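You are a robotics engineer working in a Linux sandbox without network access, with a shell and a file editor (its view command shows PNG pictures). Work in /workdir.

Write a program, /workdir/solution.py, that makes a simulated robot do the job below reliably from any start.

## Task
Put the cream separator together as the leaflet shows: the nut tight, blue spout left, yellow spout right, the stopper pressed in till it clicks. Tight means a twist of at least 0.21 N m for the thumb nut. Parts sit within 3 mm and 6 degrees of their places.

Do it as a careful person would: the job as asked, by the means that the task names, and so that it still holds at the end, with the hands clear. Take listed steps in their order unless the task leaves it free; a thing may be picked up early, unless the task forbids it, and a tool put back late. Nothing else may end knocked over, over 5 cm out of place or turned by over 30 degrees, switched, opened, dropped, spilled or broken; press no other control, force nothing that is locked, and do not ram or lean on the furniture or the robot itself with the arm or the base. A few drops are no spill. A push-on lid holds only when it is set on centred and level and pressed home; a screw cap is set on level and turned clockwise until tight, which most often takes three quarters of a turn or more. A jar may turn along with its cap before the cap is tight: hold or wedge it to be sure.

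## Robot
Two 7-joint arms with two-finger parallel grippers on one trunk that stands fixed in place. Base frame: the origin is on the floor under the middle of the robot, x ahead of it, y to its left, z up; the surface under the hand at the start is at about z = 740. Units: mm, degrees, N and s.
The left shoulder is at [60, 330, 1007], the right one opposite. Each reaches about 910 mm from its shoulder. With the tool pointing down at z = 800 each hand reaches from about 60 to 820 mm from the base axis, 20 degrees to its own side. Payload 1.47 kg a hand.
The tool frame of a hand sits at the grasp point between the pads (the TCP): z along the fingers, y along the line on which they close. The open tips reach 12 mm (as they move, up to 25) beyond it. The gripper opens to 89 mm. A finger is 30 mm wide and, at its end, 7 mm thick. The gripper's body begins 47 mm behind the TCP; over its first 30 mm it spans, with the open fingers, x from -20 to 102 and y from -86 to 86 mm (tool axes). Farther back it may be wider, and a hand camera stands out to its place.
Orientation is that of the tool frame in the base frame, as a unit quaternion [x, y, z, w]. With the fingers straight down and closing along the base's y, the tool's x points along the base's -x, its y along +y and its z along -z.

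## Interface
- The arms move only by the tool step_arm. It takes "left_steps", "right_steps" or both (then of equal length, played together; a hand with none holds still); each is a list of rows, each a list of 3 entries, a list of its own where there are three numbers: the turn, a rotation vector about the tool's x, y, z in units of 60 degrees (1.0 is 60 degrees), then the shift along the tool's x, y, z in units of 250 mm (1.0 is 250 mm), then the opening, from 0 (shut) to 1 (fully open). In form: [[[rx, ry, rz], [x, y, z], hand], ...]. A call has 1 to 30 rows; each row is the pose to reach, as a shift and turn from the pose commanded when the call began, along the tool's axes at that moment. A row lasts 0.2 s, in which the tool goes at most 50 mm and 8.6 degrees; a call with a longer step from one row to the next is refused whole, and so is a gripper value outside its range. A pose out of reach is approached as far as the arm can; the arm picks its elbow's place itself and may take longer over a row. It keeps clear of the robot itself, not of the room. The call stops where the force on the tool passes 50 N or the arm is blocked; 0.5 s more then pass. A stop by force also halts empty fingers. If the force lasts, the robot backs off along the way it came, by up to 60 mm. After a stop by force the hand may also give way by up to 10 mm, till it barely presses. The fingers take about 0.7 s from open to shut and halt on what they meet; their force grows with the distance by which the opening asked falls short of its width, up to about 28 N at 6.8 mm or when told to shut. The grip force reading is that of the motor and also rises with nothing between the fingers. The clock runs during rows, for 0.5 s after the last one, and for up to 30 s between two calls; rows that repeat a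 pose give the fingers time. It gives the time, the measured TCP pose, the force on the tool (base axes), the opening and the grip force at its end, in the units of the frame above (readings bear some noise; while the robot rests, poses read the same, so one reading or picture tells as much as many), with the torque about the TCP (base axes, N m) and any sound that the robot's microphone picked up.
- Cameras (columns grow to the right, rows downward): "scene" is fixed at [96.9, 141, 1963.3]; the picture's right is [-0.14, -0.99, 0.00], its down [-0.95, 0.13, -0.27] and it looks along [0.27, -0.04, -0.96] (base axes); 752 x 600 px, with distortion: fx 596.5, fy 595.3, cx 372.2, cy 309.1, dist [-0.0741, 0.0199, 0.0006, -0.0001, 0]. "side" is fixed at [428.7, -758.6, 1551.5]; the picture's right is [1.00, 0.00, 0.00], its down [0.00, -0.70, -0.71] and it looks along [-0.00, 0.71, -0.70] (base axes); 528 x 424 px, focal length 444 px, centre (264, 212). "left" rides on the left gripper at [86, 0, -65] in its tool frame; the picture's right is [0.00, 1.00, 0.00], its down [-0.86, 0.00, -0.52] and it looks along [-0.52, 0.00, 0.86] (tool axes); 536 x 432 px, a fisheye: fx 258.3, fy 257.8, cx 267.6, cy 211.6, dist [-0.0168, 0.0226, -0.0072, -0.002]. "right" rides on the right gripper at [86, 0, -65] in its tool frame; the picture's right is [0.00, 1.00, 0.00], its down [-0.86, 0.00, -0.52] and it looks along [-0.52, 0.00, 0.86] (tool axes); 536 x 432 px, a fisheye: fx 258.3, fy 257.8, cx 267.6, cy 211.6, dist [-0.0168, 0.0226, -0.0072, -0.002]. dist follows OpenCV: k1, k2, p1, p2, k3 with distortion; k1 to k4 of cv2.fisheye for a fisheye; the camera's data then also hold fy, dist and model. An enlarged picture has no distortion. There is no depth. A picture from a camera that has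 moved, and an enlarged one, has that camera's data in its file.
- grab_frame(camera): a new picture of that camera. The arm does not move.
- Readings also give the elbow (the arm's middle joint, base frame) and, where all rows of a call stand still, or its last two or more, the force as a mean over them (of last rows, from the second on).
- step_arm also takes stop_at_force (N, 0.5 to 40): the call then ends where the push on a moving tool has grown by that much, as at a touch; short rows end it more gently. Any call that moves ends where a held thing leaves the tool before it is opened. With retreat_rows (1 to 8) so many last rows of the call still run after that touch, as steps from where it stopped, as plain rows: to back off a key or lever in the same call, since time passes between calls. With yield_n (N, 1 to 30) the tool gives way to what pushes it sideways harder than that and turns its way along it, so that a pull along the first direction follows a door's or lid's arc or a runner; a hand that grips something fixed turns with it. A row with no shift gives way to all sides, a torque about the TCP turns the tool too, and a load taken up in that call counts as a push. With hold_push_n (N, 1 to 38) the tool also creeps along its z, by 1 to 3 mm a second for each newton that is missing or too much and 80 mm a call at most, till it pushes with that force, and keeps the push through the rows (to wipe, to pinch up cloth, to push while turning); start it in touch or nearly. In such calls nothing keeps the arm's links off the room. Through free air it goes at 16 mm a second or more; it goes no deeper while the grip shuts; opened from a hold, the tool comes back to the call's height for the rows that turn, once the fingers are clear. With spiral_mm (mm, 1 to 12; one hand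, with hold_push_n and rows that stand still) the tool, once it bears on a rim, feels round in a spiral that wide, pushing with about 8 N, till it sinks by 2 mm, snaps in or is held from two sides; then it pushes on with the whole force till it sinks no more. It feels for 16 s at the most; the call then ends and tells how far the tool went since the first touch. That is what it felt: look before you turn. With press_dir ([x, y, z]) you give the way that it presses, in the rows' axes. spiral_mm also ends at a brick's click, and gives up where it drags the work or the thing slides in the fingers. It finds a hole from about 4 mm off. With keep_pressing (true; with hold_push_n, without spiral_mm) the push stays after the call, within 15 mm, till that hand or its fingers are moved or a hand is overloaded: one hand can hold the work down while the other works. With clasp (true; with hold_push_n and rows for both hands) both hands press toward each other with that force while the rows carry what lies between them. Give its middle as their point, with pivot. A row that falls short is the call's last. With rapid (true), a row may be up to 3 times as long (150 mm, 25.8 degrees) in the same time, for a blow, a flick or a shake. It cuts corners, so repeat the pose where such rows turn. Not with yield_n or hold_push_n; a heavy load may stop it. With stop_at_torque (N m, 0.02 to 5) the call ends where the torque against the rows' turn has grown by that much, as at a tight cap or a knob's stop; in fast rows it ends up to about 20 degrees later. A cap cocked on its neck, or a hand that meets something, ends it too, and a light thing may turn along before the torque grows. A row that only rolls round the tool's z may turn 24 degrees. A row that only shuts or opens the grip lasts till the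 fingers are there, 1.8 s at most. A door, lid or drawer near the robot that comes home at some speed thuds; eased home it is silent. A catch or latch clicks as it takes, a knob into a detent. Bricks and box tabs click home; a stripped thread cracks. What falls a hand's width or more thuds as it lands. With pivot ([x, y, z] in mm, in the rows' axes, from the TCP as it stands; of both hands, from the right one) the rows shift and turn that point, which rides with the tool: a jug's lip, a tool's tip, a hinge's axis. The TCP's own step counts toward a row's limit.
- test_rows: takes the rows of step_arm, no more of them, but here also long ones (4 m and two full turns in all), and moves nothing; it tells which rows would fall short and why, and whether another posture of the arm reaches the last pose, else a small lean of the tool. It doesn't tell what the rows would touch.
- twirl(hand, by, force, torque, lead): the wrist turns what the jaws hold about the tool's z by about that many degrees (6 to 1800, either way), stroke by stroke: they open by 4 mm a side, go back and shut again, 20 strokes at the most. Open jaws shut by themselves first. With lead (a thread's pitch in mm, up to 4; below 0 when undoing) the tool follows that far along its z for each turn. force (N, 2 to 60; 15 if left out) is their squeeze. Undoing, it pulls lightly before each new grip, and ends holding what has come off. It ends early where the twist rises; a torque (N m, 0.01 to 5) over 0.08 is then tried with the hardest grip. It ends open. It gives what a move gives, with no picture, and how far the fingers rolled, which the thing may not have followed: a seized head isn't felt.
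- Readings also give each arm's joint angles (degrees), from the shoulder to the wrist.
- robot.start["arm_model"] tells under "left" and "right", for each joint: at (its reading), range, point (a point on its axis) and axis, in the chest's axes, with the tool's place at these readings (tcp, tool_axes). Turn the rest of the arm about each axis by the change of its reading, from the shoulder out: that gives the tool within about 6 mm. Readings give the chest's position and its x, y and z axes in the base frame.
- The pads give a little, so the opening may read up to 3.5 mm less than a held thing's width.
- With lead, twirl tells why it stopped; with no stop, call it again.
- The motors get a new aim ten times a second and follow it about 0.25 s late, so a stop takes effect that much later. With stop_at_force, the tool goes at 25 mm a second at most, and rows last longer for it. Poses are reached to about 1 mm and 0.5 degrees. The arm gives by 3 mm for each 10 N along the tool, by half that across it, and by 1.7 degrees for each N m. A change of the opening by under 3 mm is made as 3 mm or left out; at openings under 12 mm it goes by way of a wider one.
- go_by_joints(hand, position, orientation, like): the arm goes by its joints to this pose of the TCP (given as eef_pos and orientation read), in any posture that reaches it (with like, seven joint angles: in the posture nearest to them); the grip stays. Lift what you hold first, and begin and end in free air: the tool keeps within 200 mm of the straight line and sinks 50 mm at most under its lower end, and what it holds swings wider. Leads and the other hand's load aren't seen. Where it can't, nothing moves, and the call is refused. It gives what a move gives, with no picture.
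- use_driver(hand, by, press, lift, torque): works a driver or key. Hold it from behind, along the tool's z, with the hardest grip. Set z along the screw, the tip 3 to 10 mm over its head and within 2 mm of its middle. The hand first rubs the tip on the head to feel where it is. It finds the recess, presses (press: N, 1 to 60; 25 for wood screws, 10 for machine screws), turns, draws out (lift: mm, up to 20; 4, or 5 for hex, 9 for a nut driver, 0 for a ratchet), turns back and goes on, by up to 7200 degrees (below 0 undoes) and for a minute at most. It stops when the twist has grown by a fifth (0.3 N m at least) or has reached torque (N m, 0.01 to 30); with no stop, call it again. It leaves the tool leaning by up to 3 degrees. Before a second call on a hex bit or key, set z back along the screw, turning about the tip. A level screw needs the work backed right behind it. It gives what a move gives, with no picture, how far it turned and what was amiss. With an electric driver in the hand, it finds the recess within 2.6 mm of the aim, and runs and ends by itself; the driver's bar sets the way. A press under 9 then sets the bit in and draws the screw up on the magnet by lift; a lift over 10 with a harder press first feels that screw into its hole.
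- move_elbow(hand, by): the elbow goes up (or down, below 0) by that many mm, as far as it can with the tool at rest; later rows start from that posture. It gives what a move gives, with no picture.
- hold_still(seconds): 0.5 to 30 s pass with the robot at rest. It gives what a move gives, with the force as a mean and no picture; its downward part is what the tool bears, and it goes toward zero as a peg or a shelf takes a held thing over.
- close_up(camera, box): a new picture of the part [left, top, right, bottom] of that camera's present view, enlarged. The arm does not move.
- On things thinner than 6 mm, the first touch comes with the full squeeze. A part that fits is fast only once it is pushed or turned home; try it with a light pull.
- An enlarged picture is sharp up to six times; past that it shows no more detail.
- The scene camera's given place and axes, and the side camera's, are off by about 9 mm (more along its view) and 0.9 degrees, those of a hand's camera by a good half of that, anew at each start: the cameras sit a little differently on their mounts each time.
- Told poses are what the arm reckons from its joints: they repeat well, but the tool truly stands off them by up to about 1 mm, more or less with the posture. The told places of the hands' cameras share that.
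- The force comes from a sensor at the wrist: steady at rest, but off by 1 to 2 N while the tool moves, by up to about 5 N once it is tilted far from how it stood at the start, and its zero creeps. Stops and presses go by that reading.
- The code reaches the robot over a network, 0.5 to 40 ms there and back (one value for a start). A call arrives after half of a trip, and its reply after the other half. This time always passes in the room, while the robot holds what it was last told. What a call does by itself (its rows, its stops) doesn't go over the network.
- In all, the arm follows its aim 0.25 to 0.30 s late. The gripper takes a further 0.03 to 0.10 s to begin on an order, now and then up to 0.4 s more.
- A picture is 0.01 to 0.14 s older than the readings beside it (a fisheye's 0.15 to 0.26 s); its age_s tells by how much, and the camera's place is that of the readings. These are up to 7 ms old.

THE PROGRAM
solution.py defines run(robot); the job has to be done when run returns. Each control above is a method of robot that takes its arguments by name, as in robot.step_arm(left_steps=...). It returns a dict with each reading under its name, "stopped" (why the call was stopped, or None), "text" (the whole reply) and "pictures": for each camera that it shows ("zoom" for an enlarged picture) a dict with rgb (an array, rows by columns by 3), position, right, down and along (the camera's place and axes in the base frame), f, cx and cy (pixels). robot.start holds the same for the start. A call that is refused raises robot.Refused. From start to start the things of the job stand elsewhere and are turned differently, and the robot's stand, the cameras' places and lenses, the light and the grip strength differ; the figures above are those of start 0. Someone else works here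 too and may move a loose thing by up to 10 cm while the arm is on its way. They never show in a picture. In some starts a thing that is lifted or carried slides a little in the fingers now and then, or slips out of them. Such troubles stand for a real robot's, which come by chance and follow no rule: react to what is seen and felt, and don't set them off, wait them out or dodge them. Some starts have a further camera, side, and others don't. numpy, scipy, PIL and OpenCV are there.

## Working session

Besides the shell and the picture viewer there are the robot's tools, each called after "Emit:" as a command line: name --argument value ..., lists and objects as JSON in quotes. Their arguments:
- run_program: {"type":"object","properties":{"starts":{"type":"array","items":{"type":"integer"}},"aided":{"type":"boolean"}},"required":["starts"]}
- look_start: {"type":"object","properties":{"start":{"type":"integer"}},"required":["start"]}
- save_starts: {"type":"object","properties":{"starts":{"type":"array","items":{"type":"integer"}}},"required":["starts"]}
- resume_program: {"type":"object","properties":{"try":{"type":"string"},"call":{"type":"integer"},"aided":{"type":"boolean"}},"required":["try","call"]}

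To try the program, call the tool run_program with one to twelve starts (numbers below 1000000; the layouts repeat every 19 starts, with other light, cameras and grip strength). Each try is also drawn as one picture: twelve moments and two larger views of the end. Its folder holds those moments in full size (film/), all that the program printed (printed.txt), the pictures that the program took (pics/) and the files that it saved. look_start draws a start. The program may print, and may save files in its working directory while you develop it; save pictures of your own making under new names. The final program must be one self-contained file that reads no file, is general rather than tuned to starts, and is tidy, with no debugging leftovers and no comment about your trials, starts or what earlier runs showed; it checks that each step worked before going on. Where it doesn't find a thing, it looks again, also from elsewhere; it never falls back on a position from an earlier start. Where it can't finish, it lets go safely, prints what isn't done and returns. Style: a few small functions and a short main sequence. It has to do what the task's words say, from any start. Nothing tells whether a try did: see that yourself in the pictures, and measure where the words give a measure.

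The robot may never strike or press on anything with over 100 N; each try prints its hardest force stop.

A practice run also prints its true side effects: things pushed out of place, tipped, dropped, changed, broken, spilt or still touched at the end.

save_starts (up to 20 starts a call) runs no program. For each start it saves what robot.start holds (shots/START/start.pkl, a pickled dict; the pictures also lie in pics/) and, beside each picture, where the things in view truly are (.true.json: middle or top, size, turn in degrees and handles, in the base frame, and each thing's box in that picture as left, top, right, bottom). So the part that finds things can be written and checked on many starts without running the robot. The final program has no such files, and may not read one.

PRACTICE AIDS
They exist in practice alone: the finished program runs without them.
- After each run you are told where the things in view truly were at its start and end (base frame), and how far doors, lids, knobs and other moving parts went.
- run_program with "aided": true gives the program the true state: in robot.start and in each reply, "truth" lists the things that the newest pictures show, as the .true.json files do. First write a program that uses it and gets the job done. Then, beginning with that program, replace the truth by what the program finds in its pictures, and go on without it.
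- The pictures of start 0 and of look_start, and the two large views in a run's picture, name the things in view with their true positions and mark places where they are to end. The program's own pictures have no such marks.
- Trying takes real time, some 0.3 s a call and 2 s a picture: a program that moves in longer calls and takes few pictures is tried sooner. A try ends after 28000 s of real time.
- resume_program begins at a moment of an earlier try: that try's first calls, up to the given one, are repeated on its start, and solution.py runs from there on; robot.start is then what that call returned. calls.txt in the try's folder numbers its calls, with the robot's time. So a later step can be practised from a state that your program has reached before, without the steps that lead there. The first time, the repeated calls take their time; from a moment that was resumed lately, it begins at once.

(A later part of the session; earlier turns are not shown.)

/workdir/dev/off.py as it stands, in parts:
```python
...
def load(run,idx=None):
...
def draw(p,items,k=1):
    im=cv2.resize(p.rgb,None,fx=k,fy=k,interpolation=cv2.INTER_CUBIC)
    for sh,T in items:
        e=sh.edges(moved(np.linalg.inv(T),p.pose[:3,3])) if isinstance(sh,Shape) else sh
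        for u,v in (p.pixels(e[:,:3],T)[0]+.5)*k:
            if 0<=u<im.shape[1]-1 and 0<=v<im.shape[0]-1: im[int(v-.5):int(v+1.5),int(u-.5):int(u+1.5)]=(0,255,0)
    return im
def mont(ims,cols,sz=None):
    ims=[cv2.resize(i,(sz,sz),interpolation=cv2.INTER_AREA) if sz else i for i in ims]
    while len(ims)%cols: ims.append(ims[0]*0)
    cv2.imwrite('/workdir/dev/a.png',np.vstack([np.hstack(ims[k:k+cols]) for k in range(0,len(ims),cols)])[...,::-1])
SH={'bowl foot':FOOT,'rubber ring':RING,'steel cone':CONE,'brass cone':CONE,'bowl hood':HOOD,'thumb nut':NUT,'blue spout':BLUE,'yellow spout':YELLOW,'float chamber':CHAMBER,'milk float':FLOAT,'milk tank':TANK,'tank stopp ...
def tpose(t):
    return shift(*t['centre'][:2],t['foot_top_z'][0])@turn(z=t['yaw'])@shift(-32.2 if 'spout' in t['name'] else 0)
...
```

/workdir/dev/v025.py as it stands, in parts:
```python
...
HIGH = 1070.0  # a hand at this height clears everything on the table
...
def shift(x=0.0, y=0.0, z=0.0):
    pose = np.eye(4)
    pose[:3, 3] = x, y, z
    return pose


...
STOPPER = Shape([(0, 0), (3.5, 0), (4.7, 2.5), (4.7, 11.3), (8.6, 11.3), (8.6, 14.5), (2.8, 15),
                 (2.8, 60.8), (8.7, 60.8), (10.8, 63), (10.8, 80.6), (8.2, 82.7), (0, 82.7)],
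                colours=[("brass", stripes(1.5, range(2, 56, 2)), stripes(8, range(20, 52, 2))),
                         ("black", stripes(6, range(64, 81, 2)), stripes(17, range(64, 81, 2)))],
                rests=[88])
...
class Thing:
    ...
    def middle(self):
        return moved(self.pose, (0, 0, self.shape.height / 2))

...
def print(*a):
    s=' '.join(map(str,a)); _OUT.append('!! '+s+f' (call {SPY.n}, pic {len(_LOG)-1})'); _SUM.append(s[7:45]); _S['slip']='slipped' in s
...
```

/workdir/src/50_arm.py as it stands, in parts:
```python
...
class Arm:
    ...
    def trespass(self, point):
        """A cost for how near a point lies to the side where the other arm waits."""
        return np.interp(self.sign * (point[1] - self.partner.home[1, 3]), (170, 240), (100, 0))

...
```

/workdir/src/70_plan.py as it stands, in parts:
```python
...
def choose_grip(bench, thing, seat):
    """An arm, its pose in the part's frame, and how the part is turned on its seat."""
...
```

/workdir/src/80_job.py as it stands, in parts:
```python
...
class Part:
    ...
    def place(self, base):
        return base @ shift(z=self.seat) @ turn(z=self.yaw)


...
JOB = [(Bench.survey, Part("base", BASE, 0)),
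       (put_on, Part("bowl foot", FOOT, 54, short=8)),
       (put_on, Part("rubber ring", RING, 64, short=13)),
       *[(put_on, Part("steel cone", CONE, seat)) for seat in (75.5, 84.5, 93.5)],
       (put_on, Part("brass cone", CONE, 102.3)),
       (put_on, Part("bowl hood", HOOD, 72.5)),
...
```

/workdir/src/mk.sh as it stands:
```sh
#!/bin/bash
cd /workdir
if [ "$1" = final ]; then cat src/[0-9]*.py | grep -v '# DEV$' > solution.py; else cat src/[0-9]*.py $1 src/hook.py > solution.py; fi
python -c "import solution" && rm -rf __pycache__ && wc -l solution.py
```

```bash
cd /workdir/dev && cat > costs.py <<'EOF'
"least planning cost of each part in each layout, from the truth"
from off import *
from multiprocessing import Pool
def one(k):
    run=[r for r in sorted(glob.glob('/workdir/runs/0[12]*/log.pkl')) if int(r.split('start')[1].split('/')[0])%19==k and r.split('/')[-2][:3] in('017','019','025','029')][-1]
    L=pickle.load(open(run,'rb')); T={(t['name'],tuple(np.round(np.array(t['centre'])/20))):t for l in L[:15] for t in l['truth'] if t['name'] in SH}
    b=object.__new__(Bench); b.base=[l['cal']['base'] for l in L if l['cal']['base'] is not None][0]; b.built=[]; b.arms=[]
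    for s in('left','right'):
        a=object.__new__(Arm); a.side=s; a.sign=1 if s=='left' else -1; a.shoulder=np.array([60,330.*a.sign,1007]); a.load=None; a.home=shift(300,a.sign*max(330,a.sign*b.base[1,3]+370),HIGH); b.arms.append(a)
    b.arms[1].partner,b.arms[0].partner=b.arms; b.leaflet=b.base@shift(300,300)
    b.loose=[Thing(SH[t['name']],tpose(t),1,t['name']) for t in T.values() if 'stopper' not in t['name']]
    b.first_reachable=lambda o,s:min(o,key=lambda x:x[0]); out=f'{k} by{b.base[1,3]:.0f}'
    for act,p in JOB[:-2]:
        if act is not put_on: continue
        t=next(t for t in b.loose if t.name==p.name); c,a,h,_=choose_grip(b,t,p.place(b.base))
        if c>12: out+=f' | {p.name[-5:]} {c:.0f}{a.side[0]} {t.middle[:2].round()}'
        b.loose.remove(t); t.pose=p.place(b.base); b.built.append(t)
    return out
print('\n'.join(Pool(2).map(one,range(19))))
EOF
timeout 570 python costs.py
```

```text
0 by100 |  ring 15l [369. 333.]
1 by-1
2 by-100 |  ring 13l [363. -44.]
3 by-50
4 by-50 |  ring 13l [409. 416.] | b nut 16l [540.  57.]
5 by-51 |  ring 15l [345. 197.] | b nut 54r [396. -17.]
6 by50 |  ring 20l [256. 435.]
7 by-50 |  ring 13l [330. -83.]
8 by-50 |  ring 13l [357. -43.]
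9 by50 |  ring 17l [405. 365.]
10 by-0
11 by-50 |  cone 47r [ 795. -109.]
12 by-50 |  ring 15l [365. 403.]
13 by101
14 by50 |  ring 13l [411. 256.]
15 by-100 |  ring 14l [ 325. -158.]
16 by50 |  ring 20l [296. 222.] | b nut 21l [539. 156.]
17 by0 |  ring 12r [374. 131.]
18 by-0 |  ring 13l [403. 223.]
```

```bash
cd /workdir && sed -i 's/(170, 240), (100, 0))/(160, 225), (100, 0))/' src/50_arm.py && src/mk.sh
```

```text
1452 solution.py
```

Emit:
run_program --starts '[69,73,74,75,76,77,78,82]' --aided true

```text
start 69: the program ran to its end; ended at 1047 s after 638 calls; force stops 0; side effects: none; picture: runs/030_start69/film.png
truly, at the start (base frame, mm): bowl foot middle [287.0, 63.0, 755.0], turned -28.0 degrees; rubber ring middle [365.0, 403.0, 744.0], turned 91.0 degrees; steel cone middle [376.0, 271.0, 749.0], turned -148.0 degrees; steel cone middle [311.0, -34.0, 749.0], turned 160.0 degrees; steel cone middle [538.0, 305.0, 749.0], turned 168.0 degrees; brass cone middle [530.0, 85.0, 749.0], turned 103.0 degrees; bowl hood middle [269.0, 428.0, 768.0], turned -42.0 degrees; blue spout middle [303.0, -250.0, 765.0], turned -85.0 degrees; yellow spout middle [483.0, -294.0, 764.0], turned 173.0 degrees; float chamber middle [337.0, -453.0, 761.0], turned -159.0 degrees; milk float middle [299.0, 193.0, 751.0], turned 8.0 degrees; milk tank middle [691.0, -375.0, 777.0], turned 137.0 degrees; thumb nut middle [458.0, 121.0, 747.0], turned 37.0 degrees; tank stopper middle [653.0, 205.0, 750.0], turned -122.0 degrees; tap block middle [570.0, 210.0, 751.0], turned -90.0 degrees
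truly, at the end (base frame, mm): bowl foot middle [430.0, -50.0, 809.0], turned -60.0 degrees; rubber ring middle [430.0, -51.0, 808.0], turned -165.0 degrees; steel cone middle [430.0, -50.0, 833.0], turned 180.0 degrees; steel cone middle [430.0, -50.0, 842.0], turned 144.0 degrees; steel cone middle [430.0, -50.0, 824.0], turned 120.0 degrees; brass cone middle [430.0, -50.0, 851.0], turned 84.0 degrees; bowl hood middle [431.0, -50.0, 840.0], turned -91.0 degrees; blue spout middle [431.0, -18.0, 816.0], turned 89.0 degrees; yellow spout middle [432.0, -82.0, 859.0], turned -90.0 degrees; float chamber middle [431.0, -50.0, 898.0], turned -174.0 degrees; milk float middle [430.0, -50.0, 900.0], turned -7.0 degrees; milk tank middle [431.0, -50.0, 951.0], turned -164.0 degrees; thumb nut middle [430.0, -50.0, 875.0], turned 0.0 degrees; tank stopper middle [431.0, -50.0, 968.0], turned -141.0 degrees; tap block middle [570.0, 210.0, 751.0], turned -90.0 degrees
arator is put together. | base [430 -50] elbow 485 1187 real 1394

start 73: the program ran to its end; ended at 1175 s after 772 calls; force stops 2, the hardest at 50 N; side effects: none; picture: runs/030_start73/film.png
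truly, at the start (base frame, mm): bowl foot middle [278.0, 387.0, 755.0], turned 127.0 degrees; rubber ring middle [296.0, 221.0, 744.0], turned -92.0 degrees; steel cone middle [628.0, 159.0, 749.0], turned -104.0 degrees; steel cone middle [588.0, 430.0, 749.0], turned 56.0 degrees; steel cone middle [383.0, 339.0, 749.0], turned 15.0 degrees; brass cone middle [477.0, 297.0, 749.0], turned 52.0 degrees; bowl hood middle [412.0, 186.0, 768.0], turned -25.0 degrees; blue spout middle [343.0, -179.0, 765.0], turned -177.0 degrees; yellow spout middle [592.0, -143.0, 764.0], turned 75.0 degrees; float chamber middle [316.0, -376.0, 761.0], turned -55.0 degrees; milk float middle [339.0, 505.0, 751.0], turned 126.0 degrees; milk tank middle [510.0, -399.0, 777.0], turned 137.0 degrees; thumb nut middle [539.0, 156.0, 747.0], turned -172.0 degrees; tank stopper middle [642.0, 295.0, 750.0], turned -43.0 degrees; tap block middle [570.0, 310.0, 751.0], turned -90.0 degrees
truly, at the end (base frame, mm): bowl foot middle [430.0, 50.0, 809.0], turned 50.0 degrees; rubber ring middle [430.0, 50.0, 808.0], turned -113.0 degrees; steel cone middle [430.0, 50.0, 833.0], turned -88.0 degrees; steel cone middle [430.0, 50.0, 842.0], turned 10.0 degrees; steel cone middle [430.0, 50.0, 824.0], turned -14.0 degrees; brass cone middle [430.0, 50.0, 851.0], turned 10.0 degrees; bowl hood middle [430.0, 50.0, 840.0], turned -52.0 degrees; blue spout middle [430.0, 82.0, 816.0], turned 91.0 degrees; yellow spout middle [430.0, 18.0, 859.0], turned -92.0 degrees; float chamber middle [431.0, 51.0, 898.0], turned -69.0 degrees; milk float middle [430.0, 51.0, 900.0], turned 96.0 degrees; milk tank middle [430.0, 50.0, 951.0], turned -163.0 degrees; thumb nut middle [430.0, 50.0, 876.0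], turned 164.0 degrees; tank stopper middle [430.0, 50.0, 968.0], turned -117.0 degrees; tap block middle [570.0, 310.0, 751.0], turned -90.0 degrees
(bowl foot): the fingers shut to 0.0 m | (bowl foot): the fingers shut to 20.7  | (bowl foot): the fingers shut to 20.7  | (bowl foot): it slipped out of the fin | (bowl foot): the fingers shut to 20.7  | (bowl foot): the fingers shut to 20.7  | (bowl foot): the fingers shut to 20.7  | (rubber ring): the fingers met somethi | arator is put together. | base [431 49] elbow 401 1127 real 1468

start 74: the program ran to its end; ended at 1007 s after 635 calls; force stops 0; side effects: none; picture: runs/030_start74/film.png
truly, at the start (base frame, mm): bowl foot middle [374.0, 244.0, 755.0], turned -162.0 degrees; rubber ring middle [374.0, 131.0, 744.0], turned -128.0 degrees; steel cone middle [470.0, -159.0, 749.0], turned -123.0 degrees; steel cone middle [467.0, 221.0, 749.0], turned 21.0 degrees; steel cone middle [626.0, 334.0, 749.0], turned -170.0 degrees; brass cone middle [410.0, 361.0, 749.0], turned 14.0 degrees; bowl hood middle [498.0, 472.0, 768.0], turned 34.0 degrees; blue spout middle [353.0, -211.0, 765.0], turned -87.0 degrees; yellow spout middle [617.0, -158.0, 764.0], turned 50.0 degrees; float chamber middle [420.0, -447.0, 761.0], turned 106.0 degrees; milk float middle [470.0, 134.0, 751.0], turned -60.0 degrees; milk tank middle [671.0, -407.0, 777.0], turned 152.0 degrees; thumb nut middle [643.0, 59.0, 747.0], turned 138.0 degrees; tank stopper middle [720.0, 180.0, 750.0], turned 159.0 degrees; tap block middle [620.0, 260.0, 751.0], turned -90.0 degrees
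truly, at the end (base frame, mm): bowl foot middle [481.0, 0.0, 809.0], turned -178.0 degrees; rubber ring middle [480.0, 0.0, 808.0], turned -30.0 degrees; steel cone middle [480.0, 0.0, 824.0], turned -111.0 degrees; steel cone middle [480.0, 0.0, 833.0], turned -12.0 degrees; steel cone middle [480.0, 0.0, 842.0], turned 67.0 degrees; brass cone middle [480.0, 0.0, 851.0], turned -35.0 degrees; bowl hood middle [481.0, -1.0, 841.0], turned -31.0 degrees; blue spout middle [477.0, 31.0, 816.0], turned 95.0 degrees; yellow spout middle [484.0, -34.0, 859.0], turned -85.0 degrees; float chamber middle [481.0, -1.0, 898.0], turned 170.0 degrees; milk float middle [480.0, 0.0, 900.0], turned 150.0 degrees; milk tank middle [480.0, 0.0, 951.0], turned -164.0 degrees; thumb nut middle [480.0, 0.0, 876.0], turned -118.0 degrees; tank stopper middle [480.0, 0.0, 968.0], turned -94.0 degrees
arator is put together. | base [481 -1] elbow 459 1127 real 1276

start 75: the program ran to its end; ended at 1163 s after 732 calls; force stops 0; side effects: none; picture: runs/030_start75/film.png
truly, at the start (base frame, mm): bowl foot middle [428.0, 88.0, 755.0], turned 156.0 degrees; rubber ring middle [403.0, 223.0, 744.0], turned 47.0 degrees; steel cone middle [711.0, 67.0, 749.0], turned -163.0 degrees; steel cone middle [695.0, 396.0, 749.0], turned 13.0 degrees; steel cone middle [452.0, 444.0, 749.0], turned 50.0 degrees; brass cone middle [517.0, 361.0, 749.0], turned 178.0 degrees; bowl hood middle [552.0, 474.0, 768.0], turned -115.0 degrees; blue spout middle [429.0, -240.0, 765.0], turned -94.0 degrees; yellow spout middle [715.0, -217.0, 764.0], turned 71.0 degrees; float chamber middle [412.0, -422.0, 761.0], turned -100.0 degrees; milk float middle [514.0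, 222.0, 751.0], turned -48.0 degrees; milk tank middle [594.0, -455.0, 777.0], turned -147.0 degrees; thumb nut middle [555.0, 145.0, 747.0], turned 85.0 degrees; tank stopper middle [717.0, 178.0, 750.0], turned 79.0 degrees; tap block middle [670.0, 260.0, 751.0], turned -90.0 degrees
truly, at the end (base frame, mm): bowl foot middle [530.0, 0.0, 809.0], turned 170.0 degrees; rubber ring middle [530.0, 0.0, 808.0], turned -37.0 degrees; steel cone middle [530.0, 0.0, 842.0], turned 149.0 degrees; steel cone middle [530.0, 0.0, 833.0], turned 10.0 degrees; steel cone middle [531.0, 0.0, 824.0], turned 5.0 degrees; brass cone middle [530.0, 0.0, 851.0], turned 149.0 degrees; bowl hood middle [531.0, 0.0, 840.0], turned -152.0 degrees; blue spout middle [530.0, 33.0, 816.0], turned 91.0 degrees; yellow spout middle [530.0, -32.0, 859.0], turned -90.0 degrees; float chamber middle [530.0, 0.0, 898.0], turned -56.0 degrees; milk float middle [531.0, -1.0, 900.0], turned -63.0 degrees; milk tank middle [532.0, 0.0, 951.0], turned -102.0 degrees; thumb nut middle [530.0, 0.0, 876.0], turned 166.0 degrees; tank stopper middle [532.0, 0.0, 968.0], turned 149.0 degrees
(bowl foot): it is no longer where it  | (bowl hood): it slipped out of the fin | (yellow spout): it slipped out of the  | (tank stopper): it slipped out of the  | (tank stopper): the right arm fell sho | arator is put together. | base [531 -1] elbow 507 1115 real 1460

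start 76: the program ran to its end; ended at 1438 s after 863 calls; force stops 0; side effects: none; picture: runs/030_start76/film.png
truly, at the start (base frame, mm): bowl foot middle [315.0, 180.0, 755.0], turned -111.0 degrees; rubber ring middle [369.0, 333.0, 744.0], turned 68.0 degrees; steel cone middle [432.0, 590.0, 749.0], turned -4.0 degrees; steel cone middle [719.0, 162.0, 749.0], turned -12.0 degrees; steel cone middle [404.0, 441.0, 749.0], turned 84.0 degrees; brass cone middle [467.0, 362.0, 749.0], turned 35.0 degrees; bowl hood middle [256.0, 294.0, 768.0], turned 64.0 degrees; blue spout middle [334.0, -35.0, 765.0], turned 105.0 degrees; yellow spout middle [488.0, -131.0, 764.0], turned -90.0 degrees; float chamber middle [405.0, -345.0, 761.0], turned 105.0 degrees; milk float middle [272.0, 439.0, 751.0], turned 55.0 degrees; milk tank middle [651.0, -259.0, 777.0], turned 70.0 degrees; thumb nut middle [420.0, 211.0, 747.0], turned 137.0 degrees; tank stopper middle [684.0, 109.0, 750.0], turned -57.0 degrees; tap block middle [570.0, 360.0, 751.0], turned -90.0 degrees
truly, at the end (base frame, mm): bowl foot middle [430.0, 99.0, 809.0], turned -82.0 degrees; rubber ring middle [430.0, 99.0, 808.0], turned -44.0 degrees; steel cone middle [430.0, 100.0, 833.0], turned -65.0 degrees; steel cone middle [430.0, 99.0, 842.0], turned 30.0 degrees; steel cone middle [430.0, 100.0, 824.0], turned 55.0 degrees; brass cone middle [430.0, 99.0, 851.0], turned 1.0 degrees; bowl hood middle [430.0, 100.0, 840.0], turned 37.0 degrees; blue spout middle [431.0, 131.0, 816.0], turned 89.0 degrees; yellow spout middle [431.0, 65.0, 859.0], turned -91.0 degrees; float chamber middle [433.0, 97.0, 898.0], turned 157.0 degrees; milk float middle [432.0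, 98.0, 900.0], turned 5.0 degrees; milk tank middle [431.0, 99.0, 951.0], turned 132.0 degrees; thumb nut middle [430.0, 100.0, 876.0], turned 154.0 degrees; tank stopper middle [431.0, 99.0, 968.0], turned 53.0 degrees; tap block middle [570.0, 360.0, 751.0], turned -90.0 degrees
(milk float): the fingers shut to 0.0  | (tank stopper): it slipped out of the  | (tank stopper): it does not go down on | (tank stopper): it does not sit in its | (tank stopper): it does not go down on | (tank stopper): it does not sit in its | arator is put together. | base [430 100] elbow 516 1126 real 2136

start 77: the program ran to its end; ended at 989 s after 642 calls; force stops 0; side effects: none; picture: runs/030_start77/film.png
truly, at the start (base frame, mm): bowl foot middle [374.0, 311.0, 755.0], turned 102.0 degrees; rubber ring middle [497.0, 230.0, 744.0], turned -177.0 degrees; steel cone middle [568.0, 379.0, 749.0], turned 108.0 degrees; steel cone middle [497.0, 397.0, 749.0], turned 5.0 degrees; steel cone middle [722.0, 92.0, 749.0], turned -154.0 degrees; brass cone middle [528.0, 502.0, 749.0], turned 13.0 degrees; bowl hood middle [517.0, 144.0, 768.0], turned 146.0 degrees; blue spout middle [406.0, -21.0, 765.0], turned 67.0 degrees; yellow spout middle [674.0, -180.0, 764.0], turned -35.0 degrees; float chamber middle [436.0, -478.0, 761.0], turned 148.0 degrees; milk float middle [727.0, 321.0, 751.0], turned -98.0 degrees; milk tank middle [622.0, -450.0, 777.0], turned 83.0 degrees; thumb nut middle [654.0, 141.0, 747.0], turned 55.0 degrees; tank stopper middle [734.0, 255.0, 750.0], turned 160.0 degrees
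truly, at the end (base frame, mm): bowl foot middle [530.0, -1.0, 809.0], turned 74.0 degrees; rubber ring middle [530.0, -1.0, 808.0], turned -161.0 degrees; steel cone middle [530.0, 0.0, 842.0], turned 78.0 degrees; steel cone middle [530.0, 0.0, 833.0], turned -41.0 degrees; steel cone middle [530.0, 0.0, 824.0], turned -168.0 degrees; brass cone middle [530.0, 0.0, 851.0], turned -37.0 degrees; bowl hood middle [530.0, 0.0, 840.0], turned 156.0 degrees; blue spout middle [530.0, 31.0, 816.0], turned 90.0 degrees; yellow spout middle [530.0, -32.0, 859.0], turned -91.0 degrees; float chamber middle [531.0, 0.0, 898.0], turned -138.0 degrees; milk float middle [531.0, 0.0, 900.0], turned -98.0 degrees; milk tank middle [530.0, 0.0, 951.0], turned 128.0 degrees; thumb nut middle [530.0, 0.0, 876.0], turned 65.0 degrees; tank stopper middle [530.0, 0.0, 968.0], turned -158.0 degrees
(float chamber): it is no longer where | arator is put together. | base [530 -0] elbow 463 1126 real 1294

start 78: the program ran to its end; ended at 1041 s after 620 calls; force stops 0; side effects: none; picture: runs/030_start78/film.png
truly, at the start (base frame, mm): bowl foot middle [323.0, -156.0, 755.0], turned 61.0 degrees; rubber ring middle [363.0, -44.0, 744.0], turned -146.0 degrees; steel cone middle [353.0, 120.0, 749.0], turned -47.0 degrees; steel cone middle [379.0, 252.0, 749.0], turned 75.0 degrees; steel cone middle [469.0, 18.0, 749.0], turned -43.0 degrees; brass cone middle [510.0, 125.0, 749.0], turned -126.0 degrees; bowl hood middle [343.0, 350.0, 768.0], turned -161.0 degrees; blue spout middle [333.0, -322.0, 765.0], turned -91.0 degrees; yellow spout middle [675.0, -225.0, 764.0], turned -86.0 degrees; float chamber middle [385.0, -502.0, 761.0], turned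 -69.0 degrees; milk float middle [657.0, 48.0, 751.0], turned 136.0 degrees; milk tank middle [622.0, -566.0, 777.0], turned 163.0 degrees; thumb nut middle [541.0, 17.0, 747.0], turned -43.0 degrees; tank stopper middle [741.0, -15.0, 750.0], turned -83.0 degrees
truly, at the end (base frame, mm): bowl foot middle [480.0, -100.0, 809.0], turned 76.0 degrees; rubber ring middle [479.0, -100.0, 808.0], turned 80.0 degrees; steel cone middle [480.0, -100.0, 833.0], turned -63.0 degrees; steel cone middle [480.0, -100.0, 824.0], turned 46.0 degrees; steel cone middle [480.0, -100.0, 842.0], turned -105.0 degrees; brass cone middle [480.0, -100.0, 851.0], turned -138.0 degrees; bowl hood middle [480.0, -101.0, 840.0], turned 97.0 degrees; blue spout middle [480.0, -68.0, 816.0], turned 89.0 degrees; yellow spout middle [480.0, -132.0, 859.0], turned -90.0 degrees; float chamber middle [480.0, -101.0, 898.0], turned -23.0 degrees; milk float middle [479.0, -101.0, 900.0], turned 121.0 degrees; milk tank middle [481.0, -101.0, 951.0], turned -152.0 degrees; thumb nut middle [480.0, -100.0, 876.0], turned -68.0 degrees; tank stopper middle [481.0, -101.0, 968.0], turned -152.0 degrees
arator is put together. | base [480 -99] elbow 576 1092 real 1296

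start 82: the program ran to its end; ended at 1589 s after 954 calls; force stops 0; side effects: none; picture: runs/030_start82/film.png
truly, at the start (base frame, mm): bowl foot middle [525.0, 201.0, 755.0], turned -36.0 degrees; rubber ring middle [256.0, 435.0, 744.0], turned -52.0 degrees; steel cone middle [603.0, 79.0, 749.0], turned 43.0 degrees; steel cone middle [274.0, 44.0, 749.0], turned 75.0 degrees; steel cone middle [336.0, 284.0, 749.0], turned -167.0 degrees; brass cone middle [632.0, 362.0, 749.0], turned 108.0 degrees; bowl hood middle [489.0, 448.0, 768.0], turned -162.0 degrees; blue spout middle [324.0, -148.0, 765.0], turned -84.0 degrees; yellow spout middle [524.0, -116.0, 764.0], turned -67.0 degrees; float chamber middle [303.0, -364.0, 761.0], turned -166.0 degrees; milk float middle [337.0, 441.0, 751.0], turned 7.0 degrees; milk tank middle [534.0, -416.0, 777.0], turned 82.0 degrees; thumb nut middle [445.0, 214.0, 747.0], turned -76.0 degrees; tank stopper middle [634.0, 139.0, 750.0], turned -120.0 degrees; tap block middle [624.0, 210.0, 751.0], turned -91.0 degrees
truly, at the end (base frame, mm): bowl foot middle [430.0, 50.0, 809.0], turned -50.0 degrees; rubber ring middle [430.0, 50.0, 808.0], turned 171.0 degrees; steel cone middle [430.0, 50.0, 842.0], turned 13.0 degrees; steel cone middle [430.0, 50.0, 824.0], turned 61.0 degrees; steel cone middle [430.0, 50.0, 833.0], turned 178.0 degrees; brass cone middle [430.0, 50.0, 851.0], turned 64.0 degrees; bowl hood middle [430.0, 50.0, 840.0], turned 61.0 degrees; blue spout middle [431.0, 81.0, 816.0], turned 88.0 degrees; yellow spout middle [431.0, 17.0, 859.0], turned -90.0 degrees; float chamber middle [430.0, 49.0, 898.0], turned -155.0 degrees; milk float middle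 [430.0, 50.0, 900.0], turned 7.0 degrees; milk tank middle [430.0, 50.0, 951.0], turned 145.0 degrees; thumb nut middle [430.0, 50.0, 876.0], turned 44.0 degrees; tank stopper middle [430.0, 50.0, 968.0], turned 44.0 degrees
(bowl hood): it slipped out of the fin | (milk tank): it slipped out of the fin | (tank stopper): it is no longer where  | (tank stopper): no hand can get there | (tank stopper): it is no longer where  | arator is put together. | base [430 50] elbow 515 1159 real 2367
```

```bash
cd /workdir && python dev/sm.py '030*' | cut -c1-130 | uniq -w 30 | head -70
```

```text
# 69 L 12
== tank stopper call 564
 confirm p111 ev7 d[1.3 -10.6 -6.6 -4.1 17.2 0.4] err[15.2 11.6 35.2] lean18/88
# 73 L 16
== bowl foot call 83
!! put_on (bowl foot): the fingers shut to 0 mm and not to 48.6 mm (call 104, pic 20)
  call 126: None stopped in row 1 (left hand): the force on the tool passed its limit at 50 N (the readings are from after the 
!! put_on (bowl foot): the fingers shut to 20.7 mm and not to 48.6 mm (call 126, pic 24)
  call 173: None stopped in row 3 (left hand): the held thing left the tool; the commanded pose is now the measured one
!! put_on (bowl foot): it slipped out of the fingers (call 173, pic 32)
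  lies [250.0, 472.0, 755.0] t0
!! put_on (bowl foot): the fingers shut to 20.7 mm and not to 48.6 mm (call 195, pic 36)
  call 241: None stopped in row 1 (left hand): the force on the tool passed its limit at 50 N (the readings are from after the 
!! put_on (bowl foot): the fingers shut to 20.7 mm and not to 48.6 mm (call 241, pic 44)
 confirm p47 ev37 d[-0.1 0 0 0 0 0] err[2.1 -0.2 0] lean0/0
 inspect p50 ev39 d[0.2 -1.0 0.2 0 0 0] err[1.0 -2.2 0.2] lean0/0
== rubber ring call 275
  call 294 short: time_s: 396.1 left_eef_pos: [301.1, 417.2, 1070.8] left_orientation: [1.0, 001, 0, 001] left_ft_force: [0.3, -0.
!! put_on (rubber ring): the fingers met something on their way down (call 294, pic 54)
== steel cone call 395
 confirm p76 ev28 d[0.3 0 0.8 -0.2 -0.2 0] err[2.2 -0.8 0.6] lean0/0
# 74 L 17
== bowl foot call 84
 confirm p19 ev28 d[0.3 -0.1 0 0 0 0] err[2.1 -1.1 0] lean0/0
== steel cone call 186
 confirm p39 ev21 d[0.3 0 0 0 0 0] err[2.1 -1.3 -0.2] lean0/0
== brass cone call 248
 confirm p51 ev22 d[0.4 0.3 0 0 0 0] err[2.3 -0.8 -0.2] lean0/0
== milk float call 455
 confirm p91 ev14 d[0.1 -0.2 0 0 0 0] err[1.8 -2.2 -0.1] lean0/0
== free_stopper milk tank call 491
 cost 101.81022885824162
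== tank stopper call 559
 confirm p111 ev6 d[-11.9 -4.5 -0.9 8.4 4.5 0.3] err[16.2 -7.1 40.9] lean10/88
 confirm p114 ev17 d[0.8 0.7 0 0 0 2.7] err[2.2 -1.9 0] lean88/88
# 75 L 18
== bowl foot call 83
 hover p20 ev2 d[3.6 -5.7 0 0 0 0] err[21.7 -56.8 1.3] lean0/0
!! put_on (bowl foot): it is no longer where it was (call 101, pic 20)
== steel cone call 169
 inspect p39 ev22 d[1.1 -0.9 2.1 -0.2 0.6 0] err[2.2 -1.9 2.4] lean1/2
== steel cone call 200
 confirm p42 ev29 d[0.1 0.1 1.5 0 -0.4 0] err[2.3 -0.3 1.2] lean0/0
== brass cone call 260
 confirm p54 ev31 d[0.1 0.1 1.3 -0.3 -0.4 0] err[2.4 -1.2 1.1] lean0/0
 hover p55 ev29 d[-0.3 0.2 0 0 0 0] err[2.1 -1.0 1.1] lean0/0
== bowl hood call 294
 confirm p60 ev33 d[0.5 0.3 0 0 0 0] err[2.4 0.3 0] lean0/0
  call 314: None stopped in row 6 (left hand): the held thing left the tool; the commanded pose is now the measured one
!! put_on (bowl hood): it slipped out of the fingers (call 314, pic 61)
  lies [553.0, 480.0, 768.0] t0
== yellow spout call 426
  call 446: None stopped in row 5 (right hand): the held thing left the tool; the commanded pose is now the measured one
!! put_on (yellow spout): it slipped out of the fingers (call 446, pic 85)
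  lies [710.0, -223.0, 764.0] t0
== tank stopper call 592
  call 614: thud stopped in row 17 (left hand): the held thing left the tool; the commanded pose is now the measured one
!! put_on (tank stopper): it slipped out of the fingers (call 614, pic 118)
  lies [774.0, 183.0, 750.0] t88
 confirm p121 ev25 d[0.1 0.9 0 0 0 0.5] err[2.1 -0.8 0] lean88/88
  call 649: None stopped in row 1 (right hand): the held thing left the tool; the commanded pose is now the measured one
  call 658 short: time_s: 1049.4 left_eef_pos: [301.4, 365.1, 1070.8] left_orientation: [1.0, 001, 0, 001] left_ft_force: [-0.1, 0
!! put_on (tank stopper): the right arm fell short of a pose (call 663, pic 124)
 unwind right [0 -30.0 10.0 130.0 5.0 80.0 -28.0] [12.0 -28.0 0 121.0 0 87.0 -23.0]
 confirm p127 ev24 d[-0.7 1.1 0 0 0 1.0] err[1.0 2.2 0] lean88/88
# 76 L 0
== milk float call 458
!! put_on (milk float): the fingers shut to 0 mm and not to 14 mm (call 478, pic 91)
== free_stopper milk tank call 511
 cost 100.35194210127497
```

```bash
cd /workdir && f(){ sed -n "/$2/,/$3/p" runs/030_start$1/dbg.txt | grep -v elbow | sed 's/-0\.0\b/0/g; s/\.0\b//g; s/; the commanded.*//; s/put_on (tank stopper)//' | cut -c1-130 | uniq -w 8; }; grep -h 'survey \[\|fingers \[' runs/030_start7[345]/dbg.txt | cut -c1-70; f 74 '== put_on blue' '== put_on milk fl'; echo; f 76 '== put_on tank st' 'The sep' | grep -v 'confirm\|hover'
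```

```text
 fingers [0.2 -0.1 0.4] 1.85 88.8
 fingers [0.1 -0.0 0.1] 1.85 88.8
 fingers [0.2 0.4 -0.1] 1.81 88.8
 fingers [0.0 0.1 0.0] 1.81 88.8
survey [430.8 48.8]-0.1 [430.3 50.1]0.1 leaf[725 282] miank66 blout35 
 fingers [0.3 0.0 0.0] 1.55 88.8
 fingers [0.1 0.0 0.1] 1.55 88.8
 fingers [-0.2 0.2 0.2] 1.75 88.8
 fingers [-0.0 0.1 -0.0] 1.75 88.8
survey [481.0 -1.3]-0.2 [480.6 -0.5]-0.1 leaf[744 216] miank54 blout31
 fingers [0.2 -0.2 0.0] 1.89 88.7
 fingers [0.0 -0.0 0.0] 1.89 88.7
 fingers [0.1 -0.2 1.7] 1.69 88.7
 fingers [0.2 -0.0 0.2] 1.68 88.7
survey [531.0 -1.1]-0.1 [530.4 -0.1]0.0 leaf[815 207] miank55 boood33 
== put_on blue spout call 354 t 630 cpu 114
 confirm p70 ev43 d[-0.2 -0.2 0 0 0 0] err[0.1 0.3 0.5] lean0/0
 plan right tw-111 tilt0 [401 -176 799] tw48 tilt0 [431 -1 849]
 hover p71 ev41 d[0.1 -0.3 0 0 0 0] err[0.2 0 0.5] lean0/0
 held p72 ev33 d[0.1 -0.8 0.1 4.4 -0.8 0] err[0.4 0 -0.3] lean4/4 w9.2
 lower [0.2 -0.7 1]
 inspect p74 ev40 d[0.3 -1 -0.3 0 0 1] err[1.4 -0.2 -0.5] lean0/0
== put_on yellow spout call 389 t 680 cpu 124
 confirm p77 ev40 d[-0.2 0.2 0 0 0 0] err[0.8 -0.3 0] lean0/0
 plan right tw66 tilt0 [646 -192 796] tw-99 tilt0 [438 -26 891]
 hover p78 ev48 d[0.1 0.1 0 0 0 0] err[0.8 -0.2 0] lean0/0
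 held p79 ev37 d[-0.4 1.6 -1.4 -3.8 -0.7 0] err[-0.4 -0.7 0.1] lean4/4 w9.2
 held p80 ev37 d[-0.2 0.1 0.6 0 0 0] err[-0.4 -0.3 -0.4] lean0/0 w9.2
 lower [0.1 0.6 0.8]
 inspect p81 ev45 d[0.6 0.9 -0.2 0 0 2] err[1.3 0.2 -0.2] lean0/0
== put_on float chamber call 422 t 725 cpu 133
 confirm p84 ev40 d[0.2 0.3 0 0 0 0] err[0.2 -0.8 0] lean0/0
 plan right tw-4 tilt0 [433 -399 790] tw1 tilt0 [446 34 927]
 hover p85 ev34 d[-0.1 0 0 0 0 0] err[0.1 -0.8 0] lean0/0
 held p86 ev29 d[0.9 -0.3 -0.4 3.6 -0.3 0] err[0.7 -0.7 0.4] lean4/4 w8.8
 lower [-0.5 0.3 0.3]
 inspect p88 ev43 d[-0.5 0.2 -0.2 0 0 0] err[0.1 -0.2 -0.2] lean0/0
== put_on milk float call 455 t 764 cpu 142

== put_on tank stopper call 579 t 949 cpu 169
 cost 3.7892491653239753
 plan left tw-4 tilt-15 [386 361 770]
  call 601: thud stopped in row 13 (left hand): the held thing left the tool
!! : it slipped out of the fingers (call 601, pic 114)
  lies [390, 361, 750] t88
 cost 3.4267270133671146
 plan left tw-5 tilt-8 [402 361 769]
 held p119 ev6 d[5.4 0.3 -3.3 2.1 3.2 0] err[0.4 2.6 -0.2] lean48/47 w6.8
 lower [0.3 0.9 15.6]
 spiral [0 1.7 14.2]
 held p123 ev18 d[3.2 0.5 -7.6 0.2 -4.6 0] err[8 7.8 18.2] lean5/7 w21.6
 lower [0.5 0.6 23.3]
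  call 665: snap stopped in row 3 (right hand): the force on the tool changed by as much as was asked
 spiral [0.7 -0.1 20.2]
 held p125 ev15 d[1.1 0.5 -6.2 1.2 -9.2 0] err[7.4 7.1 21.8] lean9/5 w21.6
 lower [0.8 0 38.2]
 spiral [1.6 -1.1 35.9]
!! : it does not go down onto its seat (call 679, pic 127)
 cost 0.25353671424763213
 plan right tw3 tilt0 [382 -160 840] tw-4 tilt0 [430 100 1017]
 held p132 ev10 d[0.2 1.1 -0.7 0 0 0] err[-0.6 -2.2 -2.2] lean0/0 w21.6
 lower [-1 0.5 8.5]
  call 711: None stopped in row 3 (right hand): it sank and bears again, or is held from two sides
 spiral [0.5 -0.3 1.5]
 inspect p133 ev29 d[2.2 4.5 -1.2 6.3 -2.8 0] err[-0.2 -1.5 -2.2] lean7/7
!! : it does not sit in its place (call 723, pic 135)
 inspect p136 ev29 d[2.3 4.3 -1.1 6.1 -2.7 0] err[0 -1.5 -2] lean7/7
 plan left tw6 tilt-1 [428 95 1017] tw2 tilt0 [430 100 1017]
 held p140 ev10 d[11.6 -1.1 -1 -0.5 -9.4 -0.1] err[6.3 -2.3 1.2] lean9/1 w21.6
 lower [0.2 -1.1 20.5]
 spiral [-0.5 -3 17.1]
 held p143 ev21 d[-8.3 2 -7.7 0.1 4.6 0] err[7.4 -3.7 20] lean4/17 w21.6
 lower [0.7 0 21.9]
 spiral [0.4 -1 19.9]
 held p145 ev10 d[-2 -0.2 0 0 0 0] err[8.9 -4.6 17.3] lean1/8 w21.6
 lower [0.1 -1.1 19.9]
 spiral [-5.5 0.2 17.7]
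!! : it does not go down onto its seat (call 776, pic 145)
 inspect p146 ev17 d[0.4 5.4 6.9 8.4 -1.1 0.3] err[6.5 -2.3 4.8] lean8/15
 plan left tw6 tilt-11 [430 93 1016] tw2 tilt0 [430 100 1017]
 held p150 ev13 d[-10.5 -0.3 1.5 -1.1 -2.3 0] err[-1.3 0.5 -1.5] lean3/3 w21.6
 lower [0.4 -0.3 8.7]
  call 808: None stopped in row 3 (left hand): it sank and bears again, or is held from two sides
 spiral [-0.4 -1.4 2]
 inspect p152 ev24 d[6.9 -7.1 -1 -6.2 -8 0] err[-1 0.7 -2.3] lean10/10
!! : it does not sit in its place (call 821, pic 154)
 inspect p155 ev25 d[7 -7.2 -0.7 -6.2 -8 0] err[-1 0.5 -2] lean10/10
 plan left tw2 tilt10 [425 102 1016] tw2 tilt0 [430 100 1017]
 held p159 ev10 d[-1.5 -0.2 1.1 0.2 0.6 0] err[-1 0.9 -2.1] lean1/0 w21.6
 lower [0.5 0 0.1]
 inspect p160 ev28 d[1.8 -1.8 -0.5 0 0 0] err[0.6 -0.5 -0.1] lean0/0
== press_home tank stopper call 854 t 1426 cpu 201
 inspect p162 ev31 d[1.8 -1.4 -0.5 0 0 0] err[0.7 -0.1 -0.6] lean0/0
!! The separator is put together. (call 863, pic 162)
```

```bash
cd /workdir && cat > dev/stack.py <<'EOF'
"true offsets (axis) and yaw of pans after each step"
import pickle,glob,sys,numpy as np
for f in sorted(sum([glob.glob(f'/workdir/runs/{a}/log.pkl') for a in sys.argv[1:]],[])):
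    L=pickle.load(open(f,'rb')); b=np.round([l['cal']['base'] for l in L if l['cal']['base'] is not None][0][:2,3],-1); prev={}; out=''
    for i,l in enumerate(L):
        ch=''
        for t in l['truth'] or []:
            if t['name'] in('blue spout','yellow spout','float chamber','milk tank') and t['centre'][2]<{'b':818,'y':861,'f':900,'m':953}[t['name'][0]] and t['centre'][2]>810:
                y=np.radians(t['yaw']); v=np.r_[np.array(t['centre'][:2])-b-32.2*('spout' in t['name'])*np.array([np.cos(y),np.sin(y)]),t['yaw']]
                if t['name'] in prev and abs(v-prev[t['name']]).max()>1.9: ch+=f" {t['name'][0]}{np.round(v-prev[t['name']]).astype(int)}"; prev[t['name']]=v
                prev.setdefault(t['name'],v)
        if ch: out+=f" |p{i} {l['tag']}:{ch}"
    print(f.split('/')[-2],out)
EOF
python dev/stack.py '030*' '025*' '029*' | grep '|'; sed -n '/== put_on milk tank/,/== put_on tank/p' runs/030_start74/dbg.txt | cut -c1-100;  sed -n '/== put_on tank st/,$p' runs/030_start82/dbg.txt | grep -v 'elbow\|cost' | cut -c1-110 | head -24
```

```text
025_start59  |p104 inspect milk float: f[-1 -1  2] |p125 inspect tank stopper: y[-1 -1  2]
025_start64  |p124 held tank stopper: y[-4  0  0] f[-3  1 -1] m[-3  0 -1] |p126 held tank stopper: f[2 0 0] |p128 view: m[ 1  1 -3]
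030_start74  |p93 held milk float: b[0 0 4] y[ 1 -3  4] f[ 1 -2  3]
030_start76  |p123 held tank stopper: f[-2 -2  2] m[-2 -3  3] |p128 view: y[-1  1  2] f[-1 -3  2] |p133 inspect tank stopper: b[ 0 -1  2] y[ 3 -2 -1] f[4 6 1] m[ 3  6 16] |p143 held tank stopper: y[-3  0 -1] f[-5 -2 -2] |p145 held tank stopper: b[-1  2 -1] f[0 2 3] |p152 inspect tank stopper: b[ 2 -2 -1] y[ 5 -3 -1] f[ 7 -6  1] m[ 3 -8 -3] |p160 inspect tank stopper: m[-3  4  0]
== put_on milk tank call 528 t 862 cpu 156
 confirm p105 ev72 d[-0.0 -0.3 0.0 0.0 0.0 0.0] err[0.1 -0.1 0.5] lean0/0
 plan right tw-1 tilt0 [653 -474 823] tw-1 tilt0 [515 -61 996]
 hover p106 ev61 d[-0.1 0.2 0.0 0.0 0.0 0.0] err[0.0 0.1 0.5] lean0/0
 held p107 ev47 d[0.5 2.2 0.7 -0.0 -0.0 0.0] err[0.7 -0.7 -0.3] lean0/1 w3.6
 lower [0.1 -0.2 0.6]
 inspect p108 ev75 d[0.3 0.1 -0.4 0.0 0.0 -0.0] err[0.9 -0.4 -0.6] lean0/0
== put_on tank stopper call 559 t 901 cpu 161
== put_on tank stopper call 828 t 1430 cpu 868
 confirm p163 ev10 d[3.4 -0.7 -8.8 -21.3 -18.2 -0.7] err[-12.0 16.4 33.0] lean28/88
 plan left tw3 tilt12 [611 173 827] tw7 tilt-8 [433 49 1017]
 hover p164 ev0 d[4.8 -0.2 0.0 -0.0 -0.0 -0.0] err[-7.3 16.2 33.0] lean28/88
!! put_on (tank stopper): it is no longer where it was (call 846, pic 164)
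 confirm p167 ev22 d[-1.4 -1.4 0.0 -0.0 0.0 -1.4] err[-0.1 -0.0 0.0] lean88/88
!! put_on (tank stopper): no hand can get there (call 861, pic 167)
 confirm p170 ev11 d[5.2 -2.4 -8.8 -22.3 -19.5 -0.8] err[-11.2 15.4 33.0] lean30/88
 plan left tw5 tilt12 [610 173 826] tw7 tilt-8 [433 49 1017]
 hover p171 ev0 d[2.7 2.0 0.0 0.0 0.0 -0.0] err[-8.5 17.4 33.0] lean30/88
!! put_on (tank stopper): it is no longer where it was (call 880, pic 171)
 confirm p175 ev22 d[-0.0 0.3 0.0 0.0 0.0 0.4] err[-0.0 0.1 0.0] lean88/88
 plan left tw-26 tilt8 [638 136 769]
 hover p176 ev19 d[-0.3 -0.8 -0.0 0.0 0.0 -1.1] err[0.3 -0.1 0.0] lean88/88
 held p177 ev6 d[0.7 0.1 0.2 3.4 7.8 0.0] err[-0.2 1.7 -0.1] lean53/51 w6.8
 held p178 ev19 d[-6.6 0.3 2.3 0.2 7.2 -0.0] err[-0.3 -0.2 -1.2] lean7/6 w21.7
 held p179 ev18 d[-0.1 0.1 -0.1 0.0 0.0 -0.0] err[-0.5 0.2 -1.1] lean0/1 w21.7
 lower [-0.3 -0.6 0.4]
 inspect p180 ev29 d[0.3 0.2 0.0 0.0 0.0 0.0] err[-0.6 0.5 -0.6] lean0/0
== press_home tank stopper call 939 t 1566 cpu 883
 press 15 [1.3 -0.8 1.0] False
  call 947: snap None
 press 26 [0.7 -0.3 -0.1] True
 inspect p181 ev27 d[0.5 0.2 -0.5 0.0 0.0 0.0] err[0.2 0.6 -0.6] lean0/0
```

```bash
cd /workdir/dev && grep 'held p1[2345]' ../runs/030_start76/dbg.txt | cut -c1-90 | sed 's/-0\.0\b/0/g' | head -4; cat > t1.py <<'EOF'
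from off import *
ims=[]
for run,idx in (('030_start76',[120,123,132,140]),('030_start82',[178]),('025_start64',[121])):
    A,P=load(run,idx)
    for i in idx: ims.append(draw(P[i],[(STOPPER,P[i].fits[-1][1])]))
mont(ims,3,400)
EOF
python t1.py
```

```text
 held p120 ev16 d[10.5 1.1 3.8 1.2 -8.7 0.1] err[4.8 3.6 0.4] lean9/2 w21.6
 held p121 ev24 d[6.0 -0.3 -9.1 -0.4 -1.5 0] err[6.1 6.6 10.7] lean2/11 w21.6
 held p122 ev22 d[1.1 -0.3 -0.7 0.0 0.0 0] err[6.4 6.9 12.4] lean0/12 w21.6
 held p123 ev18 d[3.2 0.5 -7.6 0.2 -4.6 0.0] err[8.0 7.8 18.2] lean5/7 w21.6
```

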